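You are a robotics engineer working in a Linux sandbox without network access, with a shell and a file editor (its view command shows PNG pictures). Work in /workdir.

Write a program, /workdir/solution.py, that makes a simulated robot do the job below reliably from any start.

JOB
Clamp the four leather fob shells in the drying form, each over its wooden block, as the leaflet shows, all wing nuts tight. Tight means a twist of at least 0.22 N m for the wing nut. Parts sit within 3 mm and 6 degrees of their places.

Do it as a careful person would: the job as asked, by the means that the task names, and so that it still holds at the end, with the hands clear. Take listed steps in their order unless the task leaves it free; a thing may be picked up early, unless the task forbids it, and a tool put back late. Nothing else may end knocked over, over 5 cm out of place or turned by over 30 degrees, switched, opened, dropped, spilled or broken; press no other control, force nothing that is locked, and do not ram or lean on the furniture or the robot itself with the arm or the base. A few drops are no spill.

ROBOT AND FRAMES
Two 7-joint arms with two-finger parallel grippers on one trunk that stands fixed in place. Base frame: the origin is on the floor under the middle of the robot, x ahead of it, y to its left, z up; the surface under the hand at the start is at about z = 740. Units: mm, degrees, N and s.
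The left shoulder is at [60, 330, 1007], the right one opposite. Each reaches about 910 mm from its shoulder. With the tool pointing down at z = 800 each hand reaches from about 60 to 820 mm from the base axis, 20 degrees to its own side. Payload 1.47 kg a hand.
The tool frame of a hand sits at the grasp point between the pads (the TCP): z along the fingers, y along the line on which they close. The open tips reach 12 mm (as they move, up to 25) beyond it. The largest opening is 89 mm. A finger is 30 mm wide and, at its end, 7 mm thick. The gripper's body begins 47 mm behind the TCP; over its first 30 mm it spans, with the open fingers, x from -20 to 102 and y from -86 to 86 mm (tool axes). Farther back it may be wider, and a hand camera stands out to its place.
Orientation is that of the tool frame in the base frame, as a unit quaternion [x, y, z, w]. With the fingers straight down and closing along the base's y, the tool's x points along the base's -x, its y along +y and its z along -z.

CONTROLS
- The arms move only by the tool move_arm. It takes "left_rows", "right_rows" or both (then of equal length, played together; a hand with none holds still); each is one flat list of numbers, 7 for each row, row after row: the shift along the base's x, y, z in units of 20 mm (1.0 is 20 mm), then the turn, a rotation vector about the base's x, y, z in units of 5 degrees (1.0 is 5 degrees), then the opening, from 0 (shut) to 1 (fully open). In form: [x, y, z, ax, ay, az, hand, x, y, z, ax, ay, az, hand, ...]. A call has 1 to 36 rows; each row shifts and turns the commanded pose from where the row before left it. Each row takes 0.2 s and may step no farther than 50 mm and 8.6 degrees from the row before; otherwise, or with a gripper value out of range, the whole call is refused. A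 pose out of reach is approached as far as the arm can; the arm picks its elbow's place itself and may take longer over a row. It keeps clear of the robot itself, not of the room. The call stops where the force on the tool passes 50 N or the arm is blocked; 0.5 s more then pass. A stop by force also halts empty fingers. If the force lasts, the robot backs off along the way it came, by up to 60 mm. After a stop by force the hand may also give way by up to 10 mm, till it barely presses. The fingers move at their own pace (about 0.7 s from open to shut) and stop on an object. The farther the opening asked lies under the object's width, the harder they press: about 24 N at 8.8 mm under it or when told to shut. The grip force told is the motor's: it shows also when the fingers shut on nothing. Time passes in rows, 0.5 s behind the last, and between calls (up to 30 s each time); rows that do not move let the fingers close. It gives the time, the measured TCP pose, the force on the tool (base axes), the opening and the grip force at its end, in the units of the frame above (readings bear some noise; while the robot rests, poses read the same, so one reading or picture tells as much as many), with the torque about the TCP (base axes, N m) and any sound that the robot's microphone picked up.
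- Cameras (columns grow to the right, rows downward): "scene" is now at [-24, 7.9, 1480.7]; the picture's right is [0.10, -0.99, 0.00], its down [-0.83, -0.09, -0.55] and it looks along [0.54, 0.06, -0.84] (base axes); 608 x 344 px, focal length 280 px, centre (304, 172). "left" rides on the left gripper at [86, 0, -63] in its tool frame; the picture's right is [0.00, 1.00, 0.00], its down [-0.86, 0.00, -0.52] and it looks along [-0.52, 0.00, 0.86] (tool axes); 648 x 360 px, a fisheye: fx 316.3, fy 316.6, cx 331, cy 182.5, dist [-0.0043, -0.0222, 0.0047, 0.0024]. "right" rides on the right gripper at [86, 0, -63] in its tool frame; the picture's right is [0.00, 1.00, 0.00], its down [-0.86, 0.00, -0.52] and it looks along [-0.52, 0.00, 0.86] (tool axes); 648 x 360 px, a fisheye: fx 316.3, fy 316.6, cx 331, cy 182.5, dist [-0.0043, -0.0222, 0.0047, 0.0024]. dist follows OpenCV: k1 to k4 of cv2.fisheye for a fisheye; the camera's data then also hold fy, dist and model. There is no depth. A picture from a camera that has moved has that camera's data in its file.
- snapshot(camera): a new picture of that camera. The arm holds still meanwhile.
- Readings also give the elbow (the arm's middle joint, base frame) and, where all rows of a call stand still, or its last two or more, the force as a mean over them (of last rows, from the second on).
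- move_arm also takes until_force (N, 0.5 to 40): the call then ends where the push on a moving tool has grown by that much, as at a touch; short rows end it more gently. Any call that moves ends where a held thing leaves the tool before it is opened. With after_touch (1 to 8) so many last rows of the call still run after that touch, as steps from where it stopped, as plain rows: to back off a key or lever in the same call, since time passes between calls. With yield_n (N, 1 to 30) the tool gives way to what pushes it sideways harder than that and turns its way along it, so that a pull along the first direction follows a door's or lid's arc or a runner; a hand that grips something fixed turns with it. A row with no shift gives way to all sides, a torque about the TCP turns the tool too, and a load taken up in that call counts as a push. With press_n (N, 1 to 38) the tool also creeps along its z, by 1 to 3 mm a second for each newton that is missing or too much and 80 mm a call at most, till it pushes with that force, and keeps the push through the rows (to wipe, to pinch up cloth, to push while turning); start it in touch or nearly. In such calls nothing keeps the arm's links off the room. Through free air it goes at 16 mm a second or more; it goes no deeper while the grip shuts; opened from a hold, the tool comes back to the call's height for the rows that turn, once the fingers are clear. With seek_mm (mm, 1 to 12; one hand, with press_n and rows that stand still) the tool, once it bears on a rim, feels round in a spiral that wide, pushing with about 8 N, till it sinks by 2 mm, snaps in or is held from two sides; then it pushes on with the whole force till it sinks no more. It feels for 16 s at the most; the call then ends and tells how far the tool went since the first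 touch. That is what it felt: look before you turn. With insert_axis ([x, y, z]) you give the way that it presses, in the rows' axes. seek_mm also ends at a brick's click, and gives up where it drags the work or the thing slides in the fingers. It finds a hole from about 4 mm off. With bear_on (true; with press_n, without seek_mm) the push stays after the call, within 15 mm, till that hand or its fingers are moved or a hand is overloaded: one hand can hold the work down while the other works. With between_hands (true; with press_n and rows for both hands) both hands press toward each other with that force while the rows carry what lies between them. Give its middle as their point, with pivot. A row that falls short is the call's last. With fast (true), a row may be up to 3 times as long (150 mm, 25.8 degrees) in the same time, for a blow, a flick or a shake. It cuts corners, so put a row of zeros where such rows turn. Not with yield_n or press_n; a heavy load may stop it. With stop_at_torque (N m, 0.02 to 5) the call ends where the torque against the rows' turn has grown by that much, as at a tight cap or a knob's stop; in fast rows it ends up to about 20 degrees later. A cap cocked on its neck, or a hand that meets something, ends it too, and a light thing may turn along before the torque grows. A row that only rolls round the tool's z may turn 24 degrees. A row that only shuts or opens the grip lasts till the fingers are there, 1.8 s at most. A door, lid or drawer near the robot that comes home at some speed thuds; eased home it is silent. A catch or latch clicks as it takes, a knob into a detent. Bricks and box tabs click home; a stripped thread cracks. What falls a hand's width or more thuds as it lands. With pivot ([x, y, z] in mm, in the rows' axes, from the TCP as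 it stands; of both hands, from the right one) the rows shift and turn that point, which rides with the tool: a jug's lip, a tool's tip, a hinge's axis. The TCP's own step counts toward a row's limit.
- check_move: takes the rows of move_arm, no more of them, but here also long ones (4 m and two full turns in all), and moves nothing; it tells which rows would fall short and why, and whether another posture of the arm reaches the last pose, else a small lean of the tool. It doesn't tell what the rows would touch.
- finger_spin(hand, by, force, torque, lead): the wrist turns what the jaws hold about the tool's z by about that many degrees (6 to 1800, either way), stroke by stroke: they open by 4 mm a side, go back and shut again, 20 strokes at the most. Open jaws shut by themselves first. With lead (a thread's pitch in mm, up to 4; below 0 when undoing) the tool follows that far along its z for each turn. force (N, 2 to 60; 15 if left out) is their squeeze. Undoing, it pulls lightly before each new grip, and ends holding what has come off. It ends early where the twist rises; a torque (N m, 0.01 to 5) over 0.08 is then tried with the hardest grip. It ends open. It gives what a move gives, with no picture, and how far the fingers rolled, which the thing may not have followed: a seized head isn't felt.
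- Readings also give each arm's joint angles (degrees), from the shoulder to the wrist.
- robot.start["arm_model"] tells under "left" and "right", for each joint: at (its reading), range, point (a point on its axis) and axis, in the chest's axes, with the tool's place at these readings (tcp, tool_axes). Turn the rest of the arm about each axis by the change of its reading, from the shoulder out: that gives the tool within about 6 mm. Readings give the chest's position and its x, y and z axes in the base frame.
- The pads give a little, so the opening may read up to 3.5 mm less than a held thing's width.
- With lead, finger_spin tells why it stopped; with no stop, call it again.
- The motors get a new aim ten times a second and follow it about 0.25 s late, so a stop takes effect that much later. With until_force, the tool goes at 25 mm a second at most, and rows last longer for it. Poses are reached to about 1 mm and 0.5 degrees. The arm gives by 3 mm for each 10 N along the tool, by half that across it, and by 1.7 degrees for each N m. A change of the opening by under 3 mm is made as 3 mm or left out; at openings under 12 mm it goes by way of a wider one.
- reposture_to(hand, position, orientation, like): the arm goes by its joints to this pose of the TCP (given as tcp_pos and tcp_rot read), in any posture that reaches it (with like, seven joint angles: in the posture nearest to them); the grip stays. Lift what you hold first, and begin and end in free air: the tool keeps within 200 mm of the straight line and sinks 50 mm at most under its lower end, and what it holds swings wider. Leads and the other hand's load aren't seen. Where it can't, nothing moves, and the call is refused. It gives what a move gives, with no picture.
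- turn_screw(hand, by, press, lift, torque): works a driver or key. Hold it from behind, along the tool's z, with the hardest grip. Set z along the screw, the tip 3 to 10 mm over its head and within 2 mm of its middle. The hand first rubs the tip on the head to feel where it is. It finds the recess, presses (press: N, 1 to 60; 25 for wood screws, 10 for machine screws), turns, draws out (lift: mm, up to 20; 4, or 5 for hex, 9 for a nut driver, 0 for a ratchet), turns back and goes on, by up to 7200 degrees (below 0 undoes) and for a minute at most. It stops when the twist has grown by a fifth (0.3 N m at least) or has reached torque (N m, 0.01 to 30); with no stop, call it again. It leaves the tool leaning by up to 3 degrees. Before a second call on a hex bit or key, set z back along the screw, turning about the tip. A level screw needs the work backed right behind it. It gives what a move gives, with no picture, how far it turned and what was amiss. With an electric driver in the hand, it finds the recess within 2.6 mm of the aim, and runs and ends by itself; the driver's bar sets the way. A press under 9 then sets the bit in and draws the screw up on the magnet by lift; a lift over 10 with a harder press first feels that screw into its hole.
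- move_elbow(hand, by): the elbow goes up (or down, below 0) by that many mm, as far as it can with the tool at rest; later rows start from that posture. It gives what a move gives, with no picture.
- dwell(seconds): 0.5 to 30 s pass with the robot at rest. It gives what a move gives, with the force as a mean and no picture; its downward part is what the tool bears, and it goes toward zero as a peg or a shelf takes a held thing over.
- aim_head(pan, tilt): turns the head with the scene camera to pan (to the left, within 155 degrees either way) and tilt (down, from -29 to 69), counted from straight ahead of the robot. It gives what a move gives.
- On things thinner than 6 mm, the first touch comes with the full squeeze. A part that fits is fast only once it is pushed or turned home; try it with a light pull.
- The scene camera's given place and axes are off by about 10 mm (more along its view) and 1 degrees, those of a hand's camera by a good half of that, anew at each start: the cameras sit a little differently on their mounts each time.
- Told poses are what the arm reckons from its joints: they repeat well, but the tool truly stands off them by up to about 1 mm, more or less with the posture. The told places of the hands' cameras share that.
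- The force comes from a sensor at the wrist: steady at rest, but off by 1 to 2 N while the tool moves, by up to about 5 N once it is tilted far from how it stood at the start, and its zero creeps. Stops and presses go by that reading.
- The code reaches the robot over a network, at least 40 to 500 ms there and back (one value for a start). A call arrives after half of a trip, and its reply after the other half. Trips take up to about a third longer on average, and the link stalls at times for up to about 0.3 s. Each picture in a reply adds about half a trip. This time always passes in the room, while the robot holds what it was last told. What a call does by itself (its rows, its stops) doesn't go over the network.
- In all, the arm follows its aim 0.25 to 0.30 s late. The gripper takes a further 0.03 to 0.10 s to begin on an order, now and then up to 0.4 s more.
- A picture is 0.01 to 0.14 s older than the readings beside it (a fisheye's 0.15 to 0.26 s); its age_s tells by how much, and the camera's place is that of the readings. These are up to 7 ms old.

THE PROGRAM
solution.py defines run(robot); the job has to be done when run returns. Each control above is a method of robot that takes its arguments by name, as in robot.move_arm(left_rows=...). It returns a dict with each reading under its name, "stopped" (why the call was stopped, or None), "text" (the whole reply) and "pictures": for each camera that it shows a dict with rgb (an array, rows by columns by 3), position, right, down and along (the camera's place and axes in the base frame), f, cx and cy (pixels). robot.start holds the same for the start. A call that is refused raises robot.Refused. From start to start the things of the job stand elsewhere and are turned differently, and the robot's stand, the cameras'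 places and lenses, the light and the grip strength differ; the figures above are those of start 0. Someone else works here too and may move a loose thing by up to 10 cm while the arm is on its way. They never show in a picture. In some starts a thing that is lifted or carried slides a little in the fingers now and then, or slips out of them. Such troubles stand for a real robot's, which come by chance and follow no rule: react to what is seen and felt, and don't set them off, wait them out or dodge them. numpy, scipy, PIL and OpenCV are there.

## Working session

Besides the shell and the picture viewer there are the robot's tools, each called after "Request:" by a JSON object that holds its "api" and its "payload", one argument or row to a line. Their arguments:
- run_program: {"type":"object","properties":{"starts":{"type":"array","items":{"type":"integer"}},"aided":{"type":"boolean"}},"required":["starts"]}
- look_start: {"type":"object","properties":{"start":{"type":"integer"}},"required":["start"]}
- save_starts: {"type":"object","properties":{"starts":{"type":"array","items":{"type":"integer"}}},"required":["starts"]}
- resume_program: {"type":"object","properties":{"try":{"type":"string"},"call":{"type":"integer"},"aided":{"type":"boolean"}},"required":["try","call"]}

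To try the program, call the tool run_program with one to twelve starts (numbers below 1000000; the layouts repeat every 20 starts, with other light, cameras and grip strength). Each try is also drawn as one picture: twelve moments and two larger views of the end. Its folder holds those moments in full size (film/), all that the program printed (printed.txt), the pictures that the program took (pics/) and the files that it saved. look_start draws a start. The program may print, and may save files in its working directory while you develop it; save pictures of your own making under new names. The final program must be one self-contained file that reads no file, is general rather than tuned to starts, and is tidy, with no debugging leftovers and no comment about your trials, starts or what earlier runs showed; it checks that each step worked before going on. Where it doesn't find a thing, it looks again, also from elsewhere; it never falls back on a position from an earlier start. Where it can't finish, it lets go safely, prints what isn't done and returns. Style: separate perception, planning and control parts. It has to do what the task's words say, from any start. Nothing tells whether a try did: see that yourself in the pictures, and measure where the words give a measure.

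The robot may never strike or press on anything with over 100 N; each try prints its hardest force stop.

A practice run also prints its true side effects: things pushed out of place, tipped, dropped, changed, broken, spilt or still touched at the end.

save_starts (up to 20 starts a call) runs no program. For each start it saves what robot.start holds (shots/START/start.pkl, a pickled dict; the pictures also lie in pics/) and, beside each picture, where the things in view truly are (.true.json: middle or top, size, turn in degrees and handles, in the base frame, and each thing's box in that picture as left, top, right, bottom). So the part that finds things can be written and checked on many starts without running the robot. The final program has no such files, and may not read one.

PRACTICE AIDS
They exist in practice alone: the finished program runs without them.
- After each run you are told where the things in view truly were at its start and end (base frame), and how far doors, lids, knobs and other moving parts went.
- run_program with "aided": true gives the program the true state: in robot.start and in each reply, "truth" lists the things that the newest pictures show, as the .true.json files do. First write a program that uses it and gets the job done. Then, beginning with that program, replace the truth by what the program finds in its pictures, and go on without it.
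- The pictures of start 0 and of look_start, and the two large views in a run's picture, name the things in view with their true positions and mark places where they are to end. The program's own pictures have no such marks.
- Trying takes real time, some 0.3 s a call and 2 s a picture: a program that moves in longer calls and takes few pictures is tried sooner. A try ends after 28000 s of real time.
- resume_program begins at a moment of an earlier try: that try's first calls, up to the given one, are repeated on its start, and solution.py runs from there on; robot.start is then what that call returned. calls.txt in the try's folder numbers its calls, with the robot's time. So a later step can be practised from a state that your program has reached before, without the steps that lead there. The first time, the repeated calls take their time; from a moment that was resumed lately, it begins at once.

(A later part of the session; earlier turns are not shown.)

```bash
cd /workdir && cat mk.sh && wc -l src/*.py && ls && ls runs 2>/dev/null | tail
```

```text
#!/bin/bash
# ./mk.sh            -> final program;  ./mk.sh x/hook.py ... -> with development parts
cd /workdir; cat src/[a-f]_*.py "$@" > solution.py; python3 -m py_compile solution.py && wc -l solution.py
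   106 src/a_geometry.py
   272 src/b_shapes.py
   568 src/c_perception.py
   543 src/d_planning.py
   143 src/e_control.py
   693 src/f_job.py
  2325 total
__pycache__
build.py
core_dev.py
dev.py
e1.py
e2.py
e3.py
ed.py
explore_lib.py
kin_test.py
lg.sh
lib.py
mk.sh
mont.py
par0.pkl
pics
runs
shots
solution.py
src
src_old
src_v1
src_v10
src_v2
src_v3
src_v4
src_v5
src_v6
src_v7
src_v8
src_v9
start0
t1.py
t10.py
t11.py
t12.py
t13.py
t14.py
t15.py
t16.py
t17.py
t18.py
t19.py
t2.py
t20.py
t21.py
t22.py
t23.py
t24.py
t25.py
t3.py
t30.py
t31.py
t32.py
t33.py
t34.py
t35.py
t4.py
t40.py
t5.py
t50.py
t51.py
t52.py
t53.py
t54.py
t55.py
t56.py
t57.py
t58.py
t59.py
t6.py
t60.py
t61.py
t62.pk
t62.py
t63.py
t64.py
t65.py
t66.py
t67.py
t68.py
t7.py
t70.py
t71.py
t72.py
t8.py
t80.py
t81.py
t81_024.pk
t82.py
t83.py
t84.py
t85.py
t86.py
t87.py
t88.py
t89.py
t89_0.log
t89_0.pk
t89_1.log
t89_1.pk
t9.py
t90.py
t91.py
t92.py
t93.py
v
x
025_start2007
025_start2010
025_start2011
025_start2012
025_start2013
025_start2014
025_start2015
025_start2016
025_start2017
025_start2018
```

```bash
cd /workdir && cat src/e_control.py
```

```text
# ======================================================================================
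# Control: the moves of one arm
# ======================================================================================

STILL = np.zeros(6)
FASTEST_ROLL = 22.5  # Degrees a row.
CONTACT_FORCE = 10.0  # More than the load and the sensor's error can account for.


class Setback(Exception):
    """A step did not go as planned, but may be tried again."""


class Shortfall(Setback):
    """An arm could not follow its way in the posture that it had."""


class Impasse(Exception):
    """The job cannot go on."""


class Arm:
    """One arm with its hand and camera."""

    def __init__(self, robot, side):
        self.robot, self.side, self.optics = robot, side, Optics()
        self.hold, self.opening = None, FULL_GAP
        self.offset = STILL  # From the told pose to the one that the camera's data give.
        self._read(robot.start)

    def _read(self, reply):
        names = ("tcp_pos", "tcp_rot", "finger_gap", "ft_force", "ft_torque", "elbow")
        place, rotation, self.gap, self.force, self.torque, self.elbow = (reply[f"{self.side}_{n}"] for n in names)
        self.told = pose(place, Rotation.from_quat(rotation).as_matrix())

    @property
    def pose(self):
        return nudged(self.told, self.offset)

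    def _call(self, control, **arguments):
        """Tells why the call was stopped, or None."""
        try:
            reply = getattr(self.robot, control)(**arguments)
        except self.robot.Refused as refusal:
            raise Setback(f"the {self.side} arm refused a move: {refusal}") from refusal
        self._read(reply)
        if self.hold and self.gap < 2:
            name, self.hold = self.hold.shape.name, None
            raise Setback(f"the {name} slipped out of the fingers")
        return reply["stopped"]

    def _play(self, steps, **options):
        opening = min(self.opening / FULL_GAP, 1)
        rows = [float(number) for step in steps for number in (*step[:3] / 20, *step[3:] / 5, opening)]
        return self._call("move_arm", **{self.side + "_rows": rows}, **options)

    @property
    def carried(self):
        """Points of the fingers and of what they hold, in the tool frame."""
        if self.hold:
            return np.vstack([finger_points(self.gap), self.hold.points])
        return np.vstack([finger_points(self.gap), finger_points(self.opening)])

    def reposture(self, goal):
        """Go to a pose that faces away from the shoulder, with the elbow up and the wrist unwound."""
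        shoulder_turn = -SIDES[self.side] * bearing(self.side, goal[:3, 3])
        self._call("reposture_to", hand=self.side, position=goal[:3, 3].tolist(),
                   orientation=Rotation.from_matrix(goal[:3, :3]).as_quat().tolist(),
                   like=[shoulder_turn, -14, 0, 129, 0, 65, 0])

    def raise_elbow(self):
        """Bring the elbow back over the arm if it has wandered aside, where it costs reach and might meet a wall."""
        wrist = posture(self.side, self.pose)[1] - SHOULDER[self.side]
        if abs((self.elbow - SHOULDER[self.side]) @ unit(np.cross(Z, wrist))) > 55:
            self._call("move_elbow", hand=self.side, by=150)

    def follow(self, poses, within=3.0):
        """Go through the poses in free air, and come to rest within so many mm and degrees of the last."""
        for _ in range(3):
            steps = []
            for start, goal in zip([self.pose] + poses, poses):
                count = max(rows_between(start, goal), 1)
                steps += [difference(goal, start) / count] * count
            for leg in np.array_split(steps + [STILL], len(steps) // 14 + 1):
                stopped = self._play(leg)
                if norm(self.force) > CONTACT_FORCE:
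                    raise Setback(f"the {self.side} hand met something on its way")
                if len(leg) > 5:
                    self.raise_elbow()
                if stopped:
                    raise (Shortfall if "blocked" in stopped else Setback)(f"the {self.side} arm was {stopped}")
            poses = poses[-1:]
            miss = np.linalg.norm(difference(poses[0], self.pose).reshape(2, 3), axis=1).max()
            if miss < within or miss > 25:
                break
        if miss > within + 2:
            raise Shortfall(f"the {self.side} arm fell short")

    def rise(self, height):
        start = self.pose
        self.follow([shifted(start, Z * up) for up in np.linspace(0, height, int(height / 15) + 2)[1:]], within=10)

    def feel(self, goal, force):
        """Go slowly to the goal. Tells whether a touch ended the move first."""
        step = difference(goal, self.pose)
        count = min(int(max(norm(step[:3]), norm(step[3:])) / 3 + 1), 36)
        return self._play([step / count] * count, until_force=force) is not None

    def bear_down(self, force, **options):
        self._play([STILL] * 2, press_n=force, insert_axis=[0, 0, -1], **options)

    def wipe(self, shift, force):
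        """Go sideways while bearing down."""
        count = int(norm(shift) / 3 + 1)
        self._play([STILL] * 3 + [np.r_[shift / count, 0, 0, 0]] * count, press_n=force, insert_axis=[0, 0, -1])

    def grip(self, width):
        """Close the fingers on something of this width, or fail."""
        self.open(0)
        if abs(self.gap - width) > 4.5:
            raise Setback(f"the fingers closed to {self.gap:.0f} mm, not {width:.0f} mm")

    def open(self, gap):
        self.hold, self.opening = None, gap
        self._play([STILL])

    def roll(self, degrees, pace=FASTEST_ROLL, sink=0.0, **options):
        """Turn about the upright tool's axis. Tells whether the move was stopped."""
        count = int(np.clip(np.ceil(abs(degrees) / pace), 1, 36))
        axis = -self.pose[:3, 2]
        return self._play([np.r_[-sink * Z, degrees * axis] / count] * count, **options) is not None

    def strain(self, degrees):
        """Turn a little against what is held, and rest. Gives the torque about the upright axis."""
        self._play([np.r_[0, 0, 0, -degrees * self.pose[:3, 2]], STILL, STILL])
        return self.torque[2]

    def look(self):
        view = View(self.robot.snapshot(camera=self.side)["pictures"][self.side], self.optics, self.gap)
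        self.offset = difference(view.tool, self.told)
        return view
```

```bash
cd /workdir && sed -n 1,360p src/f_job.py
```

```text
# ======================================================================================
# The job
# ======================================================================================

SNUG, TIGHT = 0.12, 0.37  # N m. Each nut is taken well past the 0.22 asked for, as its neighbours relieve it.
NUT_STIFFNESS, GRIP_STIFFNESS = 0.011, 0.06  # N m gained in a degree while a seated nut turns, and while it stands.
SLACK = 0.8  # Left under each wing nut until all four are on, since one alone would lever the frame up.
THREADED = STUD_HEIGHT - LEAD_IN - 2.5  # A wing nut lower than this cannot come off its stud.
ATTEMPTS = 36


class Workplace:
    """Moves the arms about the table, and keeps what is known of it up to date."""

    def __init__(self, robot):
        self.robot, self.world, self.head = robot, World(), Optics()
        self.arms = {side: Arm(robot, side) for side in SIDES}
        self.arm = None  # The arm that is out over the table. The other one is parked.
        self.doubts = []  # Points at which a sighting came to nothing.

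    def use(self, side):
        if self.arm and self.arm.side != side:
            self.park()
        self.arm = self.arms[side]
        return self.arm

    def move(self, goal, within):
        arm = self.arm
        arm.follow(route(arm.side, arm.pose, goal, arm.carried, Relief(self.world)), within)

    def park(self):
        """Take the arm out of the way. It swings by its joints, which keeps its elbow off a wall beside the table."""
        arm, goal = self.arm, self.world.parking[self.arm.side]
        if rows_between(arm.pose, goal) > 1:
            retry(lambda: self.move(clear_of_table(arm.side, arm.pose, self.world), 15), 3)
            try:
                arm.reposture(goal)
            except Setback:
                self.move(goal, 15)

    def travel(self, goal, within=3.0):
        try:
            self.move(goal, within)
        except Shortfall:
            self.park()
            self.move(goal, within)

    def effort(self, side, tool):
        """The cost of getting a hand to this pose."""
        if side == self.arm.side:
            return abs(twist_of(side, tool) - twist_of(side, self.arm.pose)) / 90
        return np.inf if self.arm.hold else 4.0

    def look_at(self, target, distance, lean, facing=None, sides=tuple(SIDES)):
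        """A view of the target from the hand that gets there most easily."""
        relief, options = Relief(self.world), []
        for side in sides:
            wanted = facing_of(self.arms[side].pose) if facing is None else facing
            cost, tool = viewpoint(side, relief, target, distance, wanted, lean) or (np.inf, None)
            options.append((cost + self.effort(side, tool) if tool is not None else cost, side, tool))
        if not cheapest(options):
            raise Setback("no hand can look there")
        _, side, tool = cheapest(options)
        arm = self.use(side)
        arm.opening = arm.opening if arm.hold else FULL_GAP
        self.travel(tool, within=15)
        return arm.look()

    def set_up(self):
        world = self.world
        corners = table_corners(View(self.robot.start["pictures"]["scene"], self.head), world.grid, world.table)
        if corners is not None:
            world.fence_in(corners)
        self.stow()
        self.overlook()
        self.stow()
        for side in ("right", "left"):
            self.use(side)
            retry(self.calibrate, 3)
            retry(self.locate_form, 3)
            for aside in (150, 300, 450):
                self.survey(carry(world.base, (-SIDES[side] * aside, -60, 0)), SMALL_PARTS, any_side=False)

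    def stow(self):
        """Choose where the hands wait, as far as the walls are known, and bring both there."""
        for side, arm in self.arms.items():
            self.world.parking[side] = parking(side, Relief(self.world))
            arm.reposture(self.world.parking[side])

    def overlook(self):
        """Find the table, the frame, the base and the leaflet with the head's camera."""
        world = self.world
        for pan, tilt_down in ((0, 52), (15, 45), (-15, 45), (0, 62), (0, 38)):
            self.robot.aim_head(pan=pan, tilt=tilt_down)
            view = View(self.robot.snapshot(camera="scene")["pictures"]["scene"], self.head)
            middle = (500, 0, world.table)
            frame = find_large(FRAME, view, middle, 450)
            base = frame and find_large(BASE, view, middle, 450, [(FRAME, frame.pose)])
            leaflet = base and find_large(LEAFLET, view, base.pose[:3, 3] + (250, 0, -BASE_THICKNESS), 350,
                                          [(FRAME, frame.pose), (BASE, base.pose)], (-40, 41), (25, 25, 3, 0.1, 1, 6))
            if leaflet:
                world.loose = [frame]
                world.leaflet = level_pose(*leaflet.pose[:2, 3], world.table, azimuth(leaflet.pose[:3, 0]))
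                world.base = BASE.twin_nearest(base.pose, level_pose(0, 0, 0, -90))
                world.fence_in(table_corners(view, world.grid, world.table))
                world.map_ground(view)
                return
        raise Impasse("the drying form, its frame and the leaflet were not all found")

    def calibrate(self):
        """Learn how the hand's camera sits from four views of the frame, and the frame's height from a touch."""
        arm, world = self.arm, self.world
        arm.optics.correction = np.eye(4)
        frame = next(part for part in world.loose if part.shape is FRAME)
        views, seen = [], []
        for twist, lean, along in ((-100, 10, 0), (-30, -5, 70), (40, 25, -70), (110, 5, 0)):
            target = carry(frame.pose, (along, 0, FRAME_THICKNESS))
            views.append(self.look_at(target, 215, lean, bearing(arm.side, target) + twist, [arm.side]))
            found = find_large(FRAME, views[-1], (*frame.pose[:2, 3], world.table), 130, spread=(20, 20, 5, 1, 1, 6))
            if found is None:
                raise Setback("the frame was not seen")
            seen.append(found.pose)
            frame.pose = level_pose(*found.pose[:2, 3], world.table, azimuth(found.pose[:3, 0]))
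        frame.pose = calibrate(views, seen, frame.pose, 3.0).pose
        world.table = self.touch(frame.pose) - FRAME_THICKNESS
        result = calibrate(views, [frame.pose] * 4, shifted(frame.pose, Z * (world.table - frame.pose[2, 3])), 0.02)
        if result.quality < 0.6:
            raise Setback("the views of the frame do not agree")
        frame.pose = result.pose

    def touch(self, frame):
        """The height of the frame's top, felt with shut fingers at its nearer end."""
        arm = self.arm
        spot = min(carry(frame, [(x, 0, FRAME_THICKNESS) for x in (-101, 101)]),
                   key=lambda point: abs(norm((point - SHOULDER[arm.side])[:2]) - 450))
        tool = hand_pose(spot + Z * fingertip(0), bearing(arm.side, spot) + 60)
        arm.opening = 0
        self.travel(shifted(tool, 14 * Z))
        if not arm.feel(shifted(tool, -8 * Z), 4):
            raise Setback("the frame was not felt")
        arm.bear_down(4)
        height = arm.pose[2, 3] - fingertip(0)
        arm.rise(20)
        return height

    def held_covers(self):
        hold = self.arm.hold
        return [(hold.shape, self.arm.pose @ hold.grip)] if hold else []

    def stud_covers(self, shape):
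        """A washer is the one part of which the studs hide much."""
        return [(FITTINGS, self.world.base)] if shape is WASHER else []

    def track_form(self, view, span=0):
        """Bring the form's pose up to date from a close view, or from a full one if it may have moved by a span.

        Tells whether it was seen.
        """
        world, framed = self.world, self.world.framed
        shape, local = (FRAME, world.fitted[FRAME_PLACE]) if framed else (BASE, np.eye(4))
        covers = self.held_covers() + [(s, T) for s, T in world.fitted_things() if not framed or s in (WASHER, NUT)]
        guess = shifted(world.base, Z * (world.table + BASE_THICKNESS - world.base[2, 3])) @ local
        seen = fit(shape, guess, [view], (3, 3, 0.3, 0.01, 0.01, 1.5), covers=covers)
        if seen.quality < 0.7 and span:
            foot = (*guess[:2, 3], shape.bottom(guess))
            found = find_large(shape, view, foot, span, self.held_covers(), spread=(20, 20, 0.3, 0.01, 0.01, 6))
            seen = found and fit(shape, shape.twin_nearest(found.pose, guess), [view], (3, 3, 0.3, 0.01, 0.01, 1.5),
                                 covers=self.held_covers())
        if seen and seen.quality >= 0.5:
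            world.base = (seen.pose if span else tempered(seen, guess, view, covers)) @ inverse(local)
            return True
        return False

    def locate_form(self):
        """Look down on the whole form and at the leaflet behind it."""
        world = self.world
        for distance in (260, 340):
            view = self.look_at(world.base[:3, 3], distance, 15, sides=[self.arm.side])
            if self.track_form(view, span=140):
                world.leaflet = refit_leaflet(world.leaflet, view, self.held_covers() + [(BASE, world.base)])
                if not self.arm.hold:
                    world.map_ground(view)
                return view
        raise Setback("the form was not seen")

    def survey(self, target, shapes, any_side=True, distance=320):
        """Look for loose parts round the target, on the table and on the form."""
        world = self.world
        outward = np.copysign(90, target[1] - world.base[1, 3])
        try:
            view = self.look_at((*target[:2], world.table), distance, 18, facing=outward)
        except Setback:
            return
        fitted = [(shape, T) for shape, T in world.fitted_things() if shape in shapes]
        covers = fitted + [(shape, T) for shape, T in world.things() if shape in (BASE, FRAME, LEAFLET)]
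        world.note(spot(shapes, view, (*target[:2], world.table + BOARD_HEIGHT / 2), 0.75 * distance, covers, any_side))
        if any_side and norm(target[:2] - world.base[:2, 3]) < 200:
            covers = fitted + [(FITTINGS, world.base), (LEAFLET, world.leaflet)]
            found = spot(shapes, view, world.form_top, 140, covers, on_table=False)
            world.note([part for part in found if world.over_form(part.centre)])
        world.map_ground(view)

    def find(self, place, near):
        """A loose part for the place. The table is looked over, from `near` outward, until enough of them are known."""
        world, shape = self.world, place.shape
        wanted = len(world.open_places(shape))
        targets = [carry(world.base, (x, y, 0)) for x in range(-500, 501, 200) for y in (-200, 0, 200)]
        for target in sorted(targets + [world.base[:3, 3]], key=lambda point: norm((point - near)[:2])):
            if sum(part.shape is shape and self.credence(part) > 0.57 for part in world.loose) >= wanted:
                break
            self.survey(target, [shape])
        parts = [part for part in world.loose if part.shape is shape]
        if not parts:
            raise Impasse(f"no {shape.name} was found")

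        def remoteness(part):
            way = -500 if apart(part.pose, world.base @ place.pose) < 10 else apart(part.pose, world.base)
            return way + 3000 * max(0.7 - self.credence(part), 0) + 50 * self.doubts_about(part)

        return min(parts, key=remoteness)

    def doubts_about(self, part):
        return sum(norm((point - part.centre)[:2]) < 20 for point in self.doubts)

    def credence(self, part):
        return part.merit - 0.06 * self.doubts_about(part)


def retry(step, attempts):
    for left in reversed(range(attempts)):
        try:
            return step()
        except Setback:
            if not left:
                raise


class Job(Workplace):
    """The steps of the leaflet, each one checked."""

    def __init__(self, robot):
        super().__init__(robot)
        self.tried = []  # For each drag and each failed grasp, where the part lay and the tool's pose.
        self.tight = set()

    def do(self):
        self.set_up()
        retry(self.draw_base_near, 3)
        for step in ("blocks", "shells", "frame", "washers"):
            self.complete(STEPS[step])
        for place in NUT_PLACES:
            self.install(place)
        self.tighten()

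    def complete(self, places):
        """Fill the places, and look them over."""
        for _ in range(3):
            for place in places:
                self.install(place)
            view = retry(self.locate_form, 3)
            if all([self.confirm(place, view) for place in places]):
                return
        raise Impasse(f"one {places[0].shape.name} does not stay in its place")

    def draw_base_near(self):
        """Where a stud is out of reach, take the base by two pins and slide it toward the robot."""
        world, distance = self.world, plan_pull(self.world)
        if distance < 10:
            return
        pins = [carry(SEATS[k][1], (x, 0, 0)) for k, x in ((0, -PIN_OFFSET["oval"]), (3, PIN_OFFSET["square"]))]
        span = norm(pins[0] - pins[1]) + 2 * PIN_RADIUS
        self.locate_form()
        tool = world.base @ hand_pose(np.mean(pins, axis=0) + Z * (3 + fingertip(span)), 90)
        arm = self.use(min(SIDES, key=lambda side: Relief(world).cost(side, tool) + self.effort(side, tool)))
        arm.opening = span + 9
        try:
            self.travel(shifted(tool, 14 * Z))
            arm.feel(tool, 5)
            arm.grip(span)
            arm.feel(shifted(arm.pose, -X * distance), 35)
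        finally:
            world.base = shifted(world.base, (arm.pose - tool)[:3, 3] * (1, 1, 0))
            self.let_go()
        self.locate_form()

    def install(self, place):
        """Get a part into the place, trying anew after each setback."""
        world, near = self.world, self.world.base[:3, 3]
        for _ in range(ATTEMPTS):
            try:
                if place not in world.fitted:
                    self.fetch(self.find(place, near), place)
                if place in world.fitted:
                    if place.shape is NUT and world.fitted[place][2, 3] > WASHER_TOP + 3 * SLACK:
                        self.screw(place, WASHER_TOP + SLACK)
                    return
            except Setback as setback:
                print(f"Trying again, as {setback}.")
                near = self.arm.pose[:3, 3]
                self.recover(place)
        raise Impasse(f"one {place.shape.name} could not be fitted")

    def fetch(self, part, place):
        """Take the part and fit it, or set it down so that it can be taken better."""
        part = self.examine(part, place)
        if part is None:
            return
        for other in self.world.open_places(part.shape):
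            home = self.home_of(part, other)
            if home is not None:
                self.world.forget(part)
                self.world.fitted[other] = home
                return
        way = self.choose_way(part, place)
        if isinstance(way, Drag):
            self.drag(part, way)
            return
        self.take(part, way)
        if way.detours:
            self.put_down(place)
        else:
            self.insert(place)

    def choose_way(self, part, place):
        """A grasp for the part, or a drag first where it lies awkwardly."""
        relief = Relief(self.world, without=part)
        failed = [tool for where, tool in self.tried if norm((where - part.centre)[:2]) < 14]

        def bias(side, tool):
            return self.effort(side, tool) + 25 * sum(rows_between(tool, T) <= 1 for T in failed)

        way = plan_grasp(part, place, relief, bias)
        cramped = np.inf if way is None or len(failed) >= 3 else way.cramped + 10 * len(failed)
        if cramped > 25:
            drag = plan_drag(part, place, relief, bias)
            way = drag if drag and drag.cramped < cramped - 12 else way
        if way is None:
            self.give_up_on(part)
        return way

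    def give_up_on(self, part):
        """Drop a sighting that no hand can get at. If it was a true one, a fresh look may do better."""
        self.world.forget(part)
        self.doubts.append(part.centre)
        raise Setback(f"the {part.shape.name} is out of reach")

    def examine(self, part, place):
        """See the part from two close viewpoints. Gives it as it truly lies, or None if it is not just there."""
        world, way = self.world, self.choose_way(part, place)
        arm, relief = self.use(way.side), Relief(world)
        facing = facing_of(way.tool) + 70 * self.doubts_about(part)
        hovers = (viewpoint(arm.side, relief, part.centre, distance + 0.8 * part.shape.radius, facing)
                  for distance in (140, 170, 200))
        hover = next(filter(None, hovers), None)
        if hover is None:
            self.give_up_on(part)
        arm.opening, views = FULL_GAP, []
        for tool in (side_step(arm.side, relief, hover[1]), hover[1]):
```

```bash
cd /workdir && sed -n 360,700p src/f_job.py
```

```text
        for tool in (side_step(arm.side, relief, hover[1]), hover[1]):
            self.travel(tool, within=15)
            views.append(arm.look())
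        if world.over_form(part.centre) and not self.track_form(views[-1]):
            self.locate_form()
        form = [(BASE_PLATE, world.base)] + [thing for thing in world.fitted_things() if thing[0] is FRAME]
        covers = covers_above(form, part.centre[2] + 3) + self.stud_covers(part.shape)
        seen = identify(part, views, covers, world.has_room_for)
        for other in world.loose:
            faint_neighbour = other.merit < 0.6 and apart(other.pose, part.pose) < 45
            if other is part or overlap(other, seen or part) or faint_neighbour:
                world.forget(other)
        world.note([seen] if seen else [])
        if seen not in world.loose or seen.shape is not part.shape:
            self.doubts.append(part.centre)
            self.survey(part.centre, [part.shape], distance=260)
            return None
        for view in views:
            world.map_ground(view)
        return seen if norm((seen.centre - part.centre)[:2]) < 25 else None

    def take(self, part, grasp):
        arm, tool, hold = self.use(grasp.side), grasp.tool, grasp.hold
        self.tried.append((part.centre, tool))
        arm.opening = grasp.opening
        self.travel(run_up(tool, grasp.opening, Relief(self.world)))
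        if arm.feel(tool, 5):
            if norm(difference(tool, arm.pose)[:3]) > MOST_HELD_UP:
                raise Setback("something is under the fingers")
            arm.rise(0.5 + max(fingertip(hold.width) - fingertip(arm.gap), 0))
        shortfall = carry(inverse(arm.pose), tool[:3, 3]) * (1, 0, 1)
        arm.grip(hold.width)
        self.tried.pop()
        self.world.vacate(part)
        arm.hold = Hold(part.shape, shifted(hold.grip, shortfall), arm.gap, part.pose)
        arm.rise(25)

    def drag(self, part, drag):
        arm, world = self.use(drag.side), self.world
        self.tried.append((part.centre, drag.tool))
        arm.opening = 0
        self.travel(run_up(drag.tool, 0, Relief(world)))
        touched = arm.feel(drag.tool, 3) or arm.feel(shifted(drag.tool, -20 * Z), 3)
        if touched and arm.pose[2, 3] < drag.tool[2, 3] + 6:
            arm.wipe(drag.shift, 4)
            world.vacate(part)
            world.note([part.moved(drag.shift)])
        arm.rise(30)

    def check_hold(self):
        """See how the part now sits between the fingers."""
        arm = self.arm
        view = arm.look()
        seen = fit_held(arm.hold.shape, arm.hold.grip, view)
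        if seen.quality < 0.4:
            raise Setback(f"the {seen.shape.name} does not sit well in the fingers")
        arm.hold.grip = seen.pose
        return view

    def put_down(self, place):
        """Set the held part aside."""
        arm, world = self.arm, self.world
        shape = arm.hold.shape
        goal = plan_put_down(arm.side, arm.pose, arm.hold, place, Relief(world))
        if goal is None:
            raise Setback(f"there is no room to put the {shape.name} down")
        self.travel(shifted(goal, 14 * Z))
        arm.feel(shifted(goal, -3 * Z), 3)
        landing = settled(shape, arm.pose @ arm.hold.grip, world.table)
        self.let_go()
        world.note([Sighting(shape, landing, 1.0, 1.0, 1.0)])

    def let_go(self):
        arm = self.arm
        arm.open(min(max(arm.gap + 11, arm.opening), FULL_GAP))
        arm.rise(45)

    def insert(self, place):
        arm, world = self.arm, self.world
        for tries_left in (2, 1, 0):
            local, home = self.line_up(place)
            grip = arm.hold.grip
            if self.lower(place, home):
                break
            arm.rise(place.entry + 10)
            if not tries_left or angle_between(grip[:3, 2], arm.hold.grip[:3, 2]) > 12:
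                raise Setback(f"the {place.shape.name} does not go into its place")
            self.locate_form()
        self.let_go()
        world.fitted[place] = local
        view = arm.look()
        self.track_form(view)
        if not self.confirm(place, view):
            self.locate_form()

    def line_up(self, place):
        """Bring the held part just over its place. Gives that place in the base's frame and in the robot's."""
        arm, world = self.arm, self.world
        for _ in range(5):
            placing = plan_placing(arm.side, arm.hold, place, Relief(world), self.effort)
            if placing is None:
                raise Setback(f"the {place.shape.name} cannot be fitted as it is held")
            local = placing[1]
            offset = stand_off(place, arm.hold.tool_for(world.base @ local))
            self.travel(arm.hold.tool_for(shifted(world.base @ local, offset)))
            view = self.check_hold()
            if not self.track_form(view):
                self.locate_form()
                continue
            home = world.base @ local
            if place.shape is WASHER and self.has_washer(home, view):
                world.fitted[place] = local
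                raise Setback("the stud has its washer already")
            if place.on_stud:
                home = shifted(home, find_stud(home, world.base[2, 3], view, self.held_covers()))
            miss = difference(shifted(home, offset), arm.pose @ arm.hold.grip)
            if norm(miss[:3]) < 6 and norm(miss[3:]) < 6:
                self.travel(arm.hold.tool_for(shifted(home, Z * (place.entry + 5))), within=0.7)
                return local, home
        raise Setback(f"the {place.shape.name} could not be lined up")

    def has_washer(self, home, view):
        covers = self.held_covers() + self.stud_covers(WASHER)
        seen = fit_in_place(WASHER, home, view, covers)
        return seen.merit > 0.6 and norm(seen.pose[:3, 3] - home[:3, 3]) < 3 and looks_right(seen, view, covers)

    def lower(self, place, home):
        """Let the held part down along its guide, feeling for the way in. Tells whether it went in."""
        arm, grip = self.arm, self.arm.hold.grip

        def height():
            return max((arm.pose @ held)[2, 3] for held in (grip, arm.hold.grip)) - home[2, 3]

        for _ in range(3):
            arm.feel(shifted(arm.pose, -Z * (height() + 2)), 2.5)
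            touched_at = height()
            if touched_at > 1.5:
                arm.bear_down(4 if place.shape is WASHER else 6)
            if height() > place.entry - 2:
                arm.bear_down(6, seek_mm=3)
            if height() < 3 or height() > touched_at - 2:
                break
        self.check_hold()
        falls_home_from = place.entry - WASHER_THICKNESS if place.shape is WASHER else min(place.entry / 2, 6) + 0.3
        return height() < falls_home_from and apart(arm.pose @ arm.hold.grip, home) < 8

    def home_of(self, seen, place):
        """The pose in the base's frame that the part has if it sits in the place, or None.

        A part that is near its place and has sunk to its height is held there by its pins, block or studs.
        """
        local = inverse(self.world.base) @ seen.pose
        lowest = WASHER_TOP if place.shape is NUT else place.pose[2, 3]
        home = place.shape.twin_nearest(place.pose, local)
        turned = 0 if place.on_stud else angle_between(local[:3, 0], home[:3, 0])
        sunk = lowest - 4 < local[2, 3] < home[2, 3] + 2.5 and tilt(local) < (15 if place.shape is WASHER else 5.5)
        if sunk and apart(local, home) < 4 and turned < 5.5:
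            return local if place.shape is NUT else home
        return None

    def confirm(self, place, view):
        """Check a fitted part in a view. One that is amiss counts as loose again."""
        world = self.world
        seen = fit_in_place(place.shape, world.base @ world.fitted.pop(place), view, self.stud_covers(place.shape))
        home = self.home_of(seen, place) if seen.merit > 0.45 else None
        if home is None:
            seen.quality = seen.detail = 1.0
            world.note([seen])
        else:
            world.fitted[place] = home
        return home is not None

    def recover(self, place):
        """Empty the hand, and see where the form and the part have got to."""
        at_form = apart(self.arm.pose, self.world.base) < 200
        part_known = self.empty_hand(place) or place in self.world.fitted
        where = self.arm.pose[:3, 3]
        if at_form:
            with contextlib.suppress(Setback):
                self.locate_form()
        if not part_known:
            self.survey(where, [place.shape], distance=260)

    def empty_hand(self, place):
        """Set what is held aside, or else on what is under the hand. Tells whether a part was set aside."""
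        arm = self.arm
        for _ in range(2):
            with contextlib.suppress(Setback):
                if arm.hold:
                    arm.rise(25)
                    self.put_down(place)
                    return True
        with contextlib.suppress(Setback):
            if arm.hold:
                arm.feel(shifted(arm.pose, Z * (self.world.table - arm.pose[2, 3])), 3)
        with contextlib.suppress(Setback):
            self.let_go()
        return False

    def tighten(self):
        """Tighten the wing nuts crosswise, round after round, until none of them gives any more."""
        for place in NUT_PLACES:
            self.persist(self.screw, place)
        for _ in range(8):
            if max([self.persist(self.wring, place) for place in NUT_PLACES]) < 18:
                return
        raise Impasse("the wing nuts keep giving")

    def persist(self, step, place):
        for _ in range(4):
            try:
                return step(place)
            except Setback as setback:
                print(f"Trying again, as {setback}.")
                self.recover(place)
        raise Impasse("a wing nut could not be tightened")

    @contextlib.contextmanager
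    def fingers_round_nut(self, place, grip):
        """Lower the open fingers round a wing nut, and lift them afterwards. Gives the facing at which turns end."""
        plan = plan_strokes(place, Relief(self.world), self.effort)
        if plan is None:
            raise Impasse("a stud is out of reach")
        _, side, last = plan
        arm, tool = self.use(side), self.nut_grasp(place, grip, last)
        arm.opening = WING_SPAN + 14
        self.travel(shifted(tool, 14 * Z))
        try:
            if arm.feel(tool, 5):
                raise Setback("something is under the fingers")
            yield last
        finally:
            self.let_go()

    def nut_grasp(self, place, grip, last):
        """The hand on the wings, with up to half a turn to go till it faces `last`."""
        nut = self.world.base @ self.world.fitted[place]
        facing = last + 15 + (azimuth(nut[:3, 0]) + grip.facing - last - 15) % 180
        return turning_pose(np.r_[nut[:2, 3], self.world.base[2, 3]], facing, grip)

    def grip_nut(self, place, grip, last):
        """Close the fingers on the wings. Gives the angle that the hand has left to turn."""
        arm, tool = self.arm, self.nut_grasp(place, grip, last)
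        arm.roll(twist_of(arm.side, tool) - twist_of(arm.side, arm.pose))
        arm.follow([tool])
        arm.grip(grip.width)
        return (facing_of(arm.pose) - last - 10) % 360 + 10

    def screw(self, place, down_to=None):
        """Turn a wing nut by its wings' tips, half a turn at a time, until it is snug or down to that height."""
        world, snug = self.world, False
        with self.fingers_round_nut(place, BY_TIPS) as last:
            for stroke in range(18):
                if stroke % 3 == 0 or snug:
                    self.sight_nut(place)
                height = world.fitted[place][2, 3]
                to_go = (height - down_to) / THREAD_PITCH * 360 if down_to else 360
                if to_go < 40 or (snug and height < WASHER_TOP + 2.5):
                    return
                angle = min(self.grip_nut(place, BY_TIPS, last), to_go)
                start = facing_of(self.arm.pose)
                snug = self.arm.roll(-angle, FASTEST_ROLL if down_to else 9, THREAD_PITCH * angle / 360,
                                     stop_at_torque=SNUG)
                turned = (start - facing_of(self.arm.pose) + 10) % 360 - 10
                world.fitted[place] = world.fitted[place] @ level_pose(0, 0, -THREAD_PITCH * turned / 360, -turned)
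                self.arm.open(WING_SPAN + 14)
            raise Setback("a wing nut does not run down its thread")

    def wring(self, place):
        """Turn a wing nut by its wings' flats, in small steps, until it withstands the full twist. Gives the angle."""
        world, turned = self.world, 0.0
        self.tight.discard(place)
        with self.fingers_round_nut(place, BY_FLATS) as last:
            arm = self.arm
            if not self.track_form(arm.look()):
                raise Setback("the form is not where it was")
            idle_torque = arm.torque[2]
            while turned < 500:
                left = self.grip_nut(place, BY_FLATS, last)
                twist, stiffness = arm.torque[2] - idle_torque, GRIP_STIFFNESS
                while left > 0:
                    step, before = float(np.clip((TIGHT - twist) / stiffness, 2, 20)), twist
                    twist = arm.strain(-step) - idle_torque
                    left, turned = left - step, turned + step
                    stiffness = max((twist - before) / step, NUT_STIFFNESS)
                    yaw = facing_of(arm.pose) + twist / GRIP_STIFFNESS - azimuth(world.base[:3, 0])
                    world.fitted[place] = level_pose(*world.fitted[place][:3, 3], yaw)
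                    if twist >= TIGHT:
                        self.tight.add(place)
                        return turned
                arm.open(WING_SPAN + 14)
            raise Setback("a wing nut does not get tight")

    def sight_nut(self, place):
        """See how far the nut between the open fingers has come."""
        world, view = self.world, self.arm.look()
        if not self.track_form(view):
            raise Setback("the form is not where it was")
        guess = world.base @ world.fitted[place]
        seen = fit_on_stud(guess, view)
        local = inverse(world.base) @ seen.pose
        if seen.quality > 0.5 and apart(local, place.pose) < 4:
            world.fitted[place] = level_pose(*local[:3, 3], azimuth(local[:3, 0]))
        elif world.fitted[place][2, 3] > THREADED:
            del world.fitted[place]
            world.note([Sighting(NUT, guess, 1.0, 1.0, 1.0)])
            raise Setback("a wing nut is not seen on its stud")

    def withdraw(self):
        """Take the hands clear, and say what is not done."""
        if self.arm and self.arm.hold:
            self.empty_hand(next(place for place in PLACES if place.shape is self.arm.hold.shape))
        try:
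            if self.arm:
                self.park()
        except Setback as trouble:
            print(f"The hands may not be clear, as {trouble}.")
        for name, places in STEPS.items():
            missing = sum(place not in self.world.fitted for place in places)
            if missing:
                print(f"Not done: {missing} of {len(places)} {name} not fitted.")
        if len(self.tight) < len(STUDS):
            print(f"Not done: {len(STUDS) - len(self.tight)} of {len(STUDS)} wing nuts not tightened.")


def run(robot):
    job = Job(robot)
    try:
        job.do()
        print("The shells are clamped and all wing nuts are tight.")
    except (Setback, Impasse) as trouble:
        print(f"Stopping, as {trouble}.")
    finally:
        job.withdraw()
```

```bash
cd /workdir && sed -n 1,290p src/d_planning.py
```

```text
# ======================================================================================
# Planning: where there is room, how a part is held, and the way there
# ======================================================================================

SIDES = {"left": 1, "right": -1}
OTHER = {"left": "right", "right": "left"}
SHOULDER = {side: np.array([60.0, 330.0 * sign, 1007.0]) for side, sign in SIDES.items()}
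UPPER_ARM, FOREARM, WRIST_OFFSET, HAND_LENGTH, PEDESTAL_RADIUS = 297.7, 351.2, 76.0, 247.0, 85.0
WRIST_POINTS = box((-45, 45), (-45, 45), (-62, 0), 45)
FINGERS_DOWN = np.diag([1.0, -1.0, -1.0])
WALL_HEIGHT = 2000.0
UPRIGHT = 35  # A part that is tilted less than this stands on its foot.
LEAN_RANGE = (-20, 85)
DETOUR = 60.0  # The cost of putting a part down to take it anew.
MOST_HELD_UP = 8.0  # Fingers that are stopped farther than this from their aim do not get the part.
ROW_SHIFT, ROW_TURN = 45.0, 8.0


def hand_pose(place, facing, lean=0.0):
    """Fingers down, with the camera on the side `facing`. A lean swings the fingers to that side."""
    return pose(place, turn(Z, facing) @ FINGERS_DOWN @ turn(Y, lean))


def facing_of(tool):
    return azimuth(tool[:3, 1]) + 90


def bearing(side, place):
    return azimuth(np.asarray(place)[:2] - SHOULDER[side][:2])


def twist_of(side, tool):
    """How far the hand is turned from facing away from its shoulder."""
    return wrap(facing_of(tool) - bearing(side, tool[:3, 3]))


def posture(side, tool):
    """With the elbow up: how near the arm is to its limits of reach, bend and roll (1 is at them), and its wrist."""
    along = tool[:3, 2]
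    root = tool[:3, 3] - HAND_LENGTH * along - SHOULDER[side]
    offset = unit(root * (1, 1, 0))
    for _ in range(4):
        wrist = root - WRIST_OFFSET * offset
        stretch = norm(wrist)
        cosine = (FOREARM ** 2 + stretch ** 2 - UPPER_ARM ** 2) / (2 * FOREARM * stretch)
        slope = np.arcsin(wrist[2] / stretch) - np.arccos(min(cosine, 1)) - np.radians(12.75)
        forearm = unit(wrist * (1, 1, 0)) * np.cos(slope) + Z * np.sin(slope)
        offset = unit(forearm - along * (forearm @ along))
    bend, roll = angle_between(forearm, along), azimuth(offset @ tool[:3, :3]) * SIDES[side]
    loads = [(stretch - 560) / 78, (220 - stretch) / 95, (45 - bend) / 27, (roll - 90) / 78, (-roll - 90) / 62]
    return np.maximum(loads, 0), SHOULDER[side] + wrist


@dataclass
class Hold:
    """A part between the fingers: its pose in the tool frame, its width there, and where it lay."""

    shape: Shape
    grip: np.ndarray
    width: float
    origin: np.ndarray

    def tool_for(self, T):
        return T @ inverse(self.grip)

    @property
    def points(self):
        return carry(self.grip, box(*zip(self.shape.points.min(0), self.shape.points.max(0)), 10))

    @property
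    def bite(self):
        """How far both fingertips reach past the points that their pads touch."""
        x, y, z = carry(self.grip, self.shape.points).T
        reaches = (fingertip(self.width) - z) * (np.abs(x) < 15)
        return min(reaches[sign * y > self.width / 2 - 1.2].max(initial=0) for sign in (1, -1))

    @property
    def upright(self):
        """Whether the part stands about upright when the fingers point down."""
        return angle_between(self.grip[:3, 2], -Z) < UPRIGHT

    def put_down_leans(self):
        """Leans of the hand at which the part, let go, ends upright, or else on its side, or else as it is.

        Yields the detours that are then needed in all, and the leans with their costs.
        """
        up = self.grip[:3, 2]
        righting = (np.degrees(np.arctan2(up[0], -up[2])) + 110) % 360 - 110
        for detours, (best_tilt, slack) in enumerate(filter(None, [(0, self.shape.topple), self.shape.on_side]), 1):
            wanted = righting - best_tilt
            leans = np.unique(np.clip(wanted - np.linspace(0, slack, 5), *LEAN_RANGE))
            leans = [(lean, 8 * ((wanted - lean) / slack) ** 2) for lean in leans if abs(wanted - lean) < slack + 0.1]
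            if leans and abs(up[1]) < 0.5:
                yield detours, leans
        yield 3, [(0.0, 0.0)]


class World:
    """What is known of the table and the things on it."""

    def __init__(self):
        self.table = TABLE_HEIGHT
        self.grid = Grid((-150, -1100), (1400, 1100), 3.0)
        self.ground = np.full((self.grid.rows, self.grid.columns), UNKNOWN_HEIGHT, np.float32)
        self.walls = np.zeros_like(self.ground)
        self.fences = []  # A point and the outward normal of each wall.
        self.corners = self.base = self.leaflet = None
        self.parking = {}  # For each side, where its hand waits while the other one works.
        self.loose = []  # Sightings of the parts that are yet to be fitted.
        self.fitted = {}  # For each filled place, its part's pose in the base's frame.

    def open_places(self, shape):
        return [place for place in PLACES if place.shape is shape and place not in self.fitted]

    def fitted_things(self):
        return [(place.shape, self.base @ T) for place, T in self.fitted.items()]

    def things(self, without=None):
        large = [(shape, T) for shape, T in ((BASE, self.base), (LEAFLET, self.leaflet)) if T is not None]
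        return large + self.fitted_things() + [(s.shape, s.pose) for s in self.loose if s is not without]

    def fence_in(self, corners):
        """Take all beyond the table's sides and far edge for a wall, and mark the arms' pedestals."""
        self.corners, self.walls = corners.astype(np.float32), np.zeros_like(self.ground)
        normals = edge_normals(corners)
        normals *= np.sign(((corners - corners.mean(0)) * normals).sum(1, keepdims=True))
        self.fences = [(corner, normal) for corner, normal in zip(corners, normals) if normal[0] > normals[:, 0].min()]
        places = self.grid.all_places(0)[..., :2]
        self.walls[self.wall_distance(places) < 10] = WALL_HEIGHT
        for shoulder in SHOULDER.values():
            self.walls[np.linalg.norm(places - shoulder[:2], axis=2) < PEDESTAL_RADIUS] = WALL_HEIGHT

    def wall_distance(self, places):
        return np.min([(corner - places) @ normal for corner, normal in self.fences], axis=0, initial=np.inf)

    def map_ground(self, view):
        heights, known = ground_heights(view, self.grid, self.table, self.things())
        sight = self.grid.all_places(self.table) - view.eye
        known &= np.linalg.norm(sight[..., :2], axis=2) < -1.7 * sight[..., 2]
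        self.ground[known] = heights[known]

    def note(self, sightings):
        """Take in newly seen loose parts. Of two accounts of one spot, the clearer stays."""
        self.loose = distinct([part for part in sightings if self.may_be_loose(part)] + self.loose)

    def may_be_loose(self, part):
        """Whether the part is on the table, and is neither a fitted one nor lies where a stud stands."""
        fitted = [part.centre - shape.centre(T) for shape, T in self.fitted_things() if shape is part.shape]
        stud_distance = np.linalg.norm(carry(inverse(self.base), part.centre)[:2] - STUDS, axis=1).min()
        return (cv2.pointPolygonTest(self.corners, part.centre[:2].tolist(), True) > -15
                and not any(norm(offset[:2]) < 8 and offset[2] < 6 for offset in fitted)
                and (stud_distance > 9 or tilt(part.pose) < UPRIGHT))

    def has_room_for(self, part):
        """Whether a loose part in just this pose would stay out of the table and the form."""
        points = carry(inverse(self.base) @ part.pose, part.shape.points)
        layers = [(BASE, 0.0)] + [(FRAME, FRAME_TOP)] * self.framed
        floors = [np.where(np.all(np.abs(points[:, :2]) < shape.points.max(0)[:2] - 3, axis=1), top, -BASE_THICKNESS)
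                  for shape, top in layers]
        return np.all(points[:, 2] > np.max(floors, axis=0) - 4) and self.may_be_loose(part)

    def forget(self, part):
        self.loose = [s for s in self.loose if s is not part]

    def vacate(self, part):
        """Note that a loose part has been picked up, which leaves the ground under it bare."""
        self.forget(part)
        height = BOARD_HEIGHT * (part.shape.bottom(part.pose) > self.table + BOARD_HEIGHT / 2)
        bare = np.zeros_like(self.ground)
        fill_hull(bare, self.grid.pixels(carry(part.pose, part.shape.points)), 1)
        self.ground[bare > 0] = height

    def over_form(self, point):
        return np.all(np.abs(carry(inverse(self.base), point)[:2]) < BASE.points.max(0)[:2])

    @property
    def framed(self):
        return FRAME_PLACE in self.fitted

    @property
    def form_top(self):
        """The middle of the base's top face, or of the frame's once that is on."""
        return self.base[:3, 3] + Z * FRAME_TOP * self.framed


class Relief:
    """The heights of all that a hand might meet: `close` for the fingers, `wide` with a margin all round."""

    def __init__(self, world, without=None):
        self.world, self.grid = world, world.grid
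        things = np.zeros_like(world.ground)
        bodies = [carry(T, body) for shape, T in world.things(without) for body in shape.bodies]
        for body in sorted(bodies, key=lambda points: points[:, 2].max()):
            fill_hull(things, self.grid.pixels(body), float(body[:, 2].max() - world.table))
        boards = np.minimum(world.ground, BOARD_HEIGHT)
        self.close = world.table + np.maximum(cv2.dilate(things, round_kernel(3)), boards)
        self.wide = world.table + cv2.dilate(np.maximum.reduce([things, world.ground, world.walls]), round_kernel(7))

    def heights_under(self, points, heights):
        cells = np.clip(np.round(self.grid.pixels(points)).astype(int), 0, (self.grid.columns - 1, self.grid.rows - 1))
        return heights[cells[..., 1], cells[..., 0]]

    def room(self, points, heights):
        return (points[:, 2] - self.heights_under(points, heights)).min()

    def arm_room(self, tool, wrist, more_points=np.zeros((0, 3))):
        points = np.vstack([carry(tool, HAND_POINTS), carry(tool, more_points), wrist + WRIST_POINTS])
        return self.room(points, self.wide)

    def crowds(self, side, tool, wrist):
        """Whether the hand comes near the other arm, which is parked over the line from its shoulder to its hand."""
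        other = OTHER[side]
        parked = np.linspace(SHOULDER[other], self.world.parking[other][:3, 3], 10)[:, None, :2]
        hand = np.array([tool[:3, 3], carry(tool, (0, 0, -HAND_LENGTH)), wrist])[:, :2]
        distances = np.linalg.norm(parked - hand, axis=2)
        return distances.min() < 220 or distances[0, 0] < 280 or SIDES[side] * tool[1, 3] < -230

    def cost(self, side, tool):
        """How awkward the pose is for the arm; infinite if it is out of reach or there is no room for the hand."""
        loads, wrist = posture(side, tool)
        room = self.arm_room(tool, wrist) if loads.max() <= 1 and not self.crowds(side, tool, wrist) else -1
        elbow_room = self.world.wall_distance(wrist[:2])
        strain = loads.sum() + 20 * np.sum(loads ** 5)
        return strain + max(25 - room, 0) / 3 + max(220 - elbow_room, 0) / 12 if room >= 0 else np.inf

    def free_spots(self, radius, spacing=14):
        """Places on the mat with nothing within the radius."""
        distance = cv2.distanceTransform((self.wide <= self.world.table).astype(np.uint8), cv2.DIST_L2, 3)
        rows, columns = np.nonzero(distance[::spacing, ::spacing] * self.grid.cell > radius)
        return self.grid.places(np.c_[columns, rows] * spacing)


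def cheapest(options):
    """Of tuples that begin with a cost, the cheapest that is possible, or None."""
    return min((option for option in options if option[0] < np.inf), key=lambda option: option[0], default=None)


def rows_between(a, b):
    step = difference(b, a)
    return int(np.ceil(max(norm(step[:3]) / ROW_SHIFT, norm(step[3:]) / ROW_TURN)))


def blend(side, start, goal):
    """Poses from start to goal that keep off the shoulder and never wind the wrist through its limit."""
    ends = (start, goal)
    twists = np.array([twist_of(side, T) for T in ends])
    leans = np.array([to_rotvec(hand_pose(0, facing_of(T))[:3, :3].T @ T[:3, :3]) for T in ends])
    inner = min(280, *(norm(T[:2, 3] - SHOULDER[side][:2]) for T in ends))
    turned = abs(twists[1] - twists[0] + wrap(bearing(side, goal[:3, 3]) - bearing(side, start[:3, 3])))
    count = max(rows_between(start, goal), int(np.hypot(turned, norm(leans[1] - leans[0])) / ROW_TURN + 1))
    poses = []
    for share in np.linspace(0, 1, count + 1):
        weights = np.array([1 - share, share])
        place = weights @ [start[:3, 3], goal[:3, 3]]
        outward = (place - SHOULDER[side]) * (1, 1, 0)
        place += unit(outward) * max(inner - norm(outward), 0)
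        poses.append(hand_pose(place, bearing(side, place) + weights @ twists) @ pose(0, from_rotvec(weights @ leans)))
    return poses


def drawn_in(side, tool, by):
    """The pose with the fingers straight down, nearer to the shoulder by that much."""
    outward = (tool[:3, 3] - SHOULDER[side]) * (1, 1, 0)
    return hand_pose(tool[:3, 3] - unit(outward) * min(by, norm(outward) - 280), facing_of(tool))


def route(side, start, goal, carried, relief, margin=15.0):
    """Poses that take the tool and the carried points up, across and down again."""
    allowed = max(1.05, *(posture(side, T)[0].max() for T in (start, goal)))
    ceiling = max(start[2, 3], goal[2, 3], relief.world.table + 260)
    options = []
    for by in (None, 0, 120, 260):
        stations = [start, goal] if by is None else [start, drawn_in(side, start, by), drawn_in(side, goal, by), goal]
        way = [T for a, b in zip(stations, stations[1:]) for T in blend(side, a, b)]
        needs = np.array([T[2, 3] + margin - relief.arm_room(T, posture(side, T)[1], carried) for T in way])
        level = needs[needs <= ceiling].max(initial=0)
        way = [shifted(T, Z * max(level - T[2, 3], 0)) for T in way]
        faults = np.sum(needs > ceiling) + sum(posture(side, T)[0].max() > allowed for T in way)
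        options.append((100 * faults + len(way) + level / 20, way))
    way = cheapest(options)[1]
    rise = way[:1] * 2 if rows_between(start, way[0]) and way[0][2, 3] > start[2, 3] + 2 else []
    descent = [way[-1], goal] if way[-1][2, 3] > goal[2, 3] + 2 else [goal]
    return rise + way[1:-1] + (way[-1:] if len(descent) > 1 else []) + descent


def parking(side, relief):
    """A pose that leaves the form and the scene camera's view free."""
    headings = SIDES[side] * np.arange(25, -6, -10)
```

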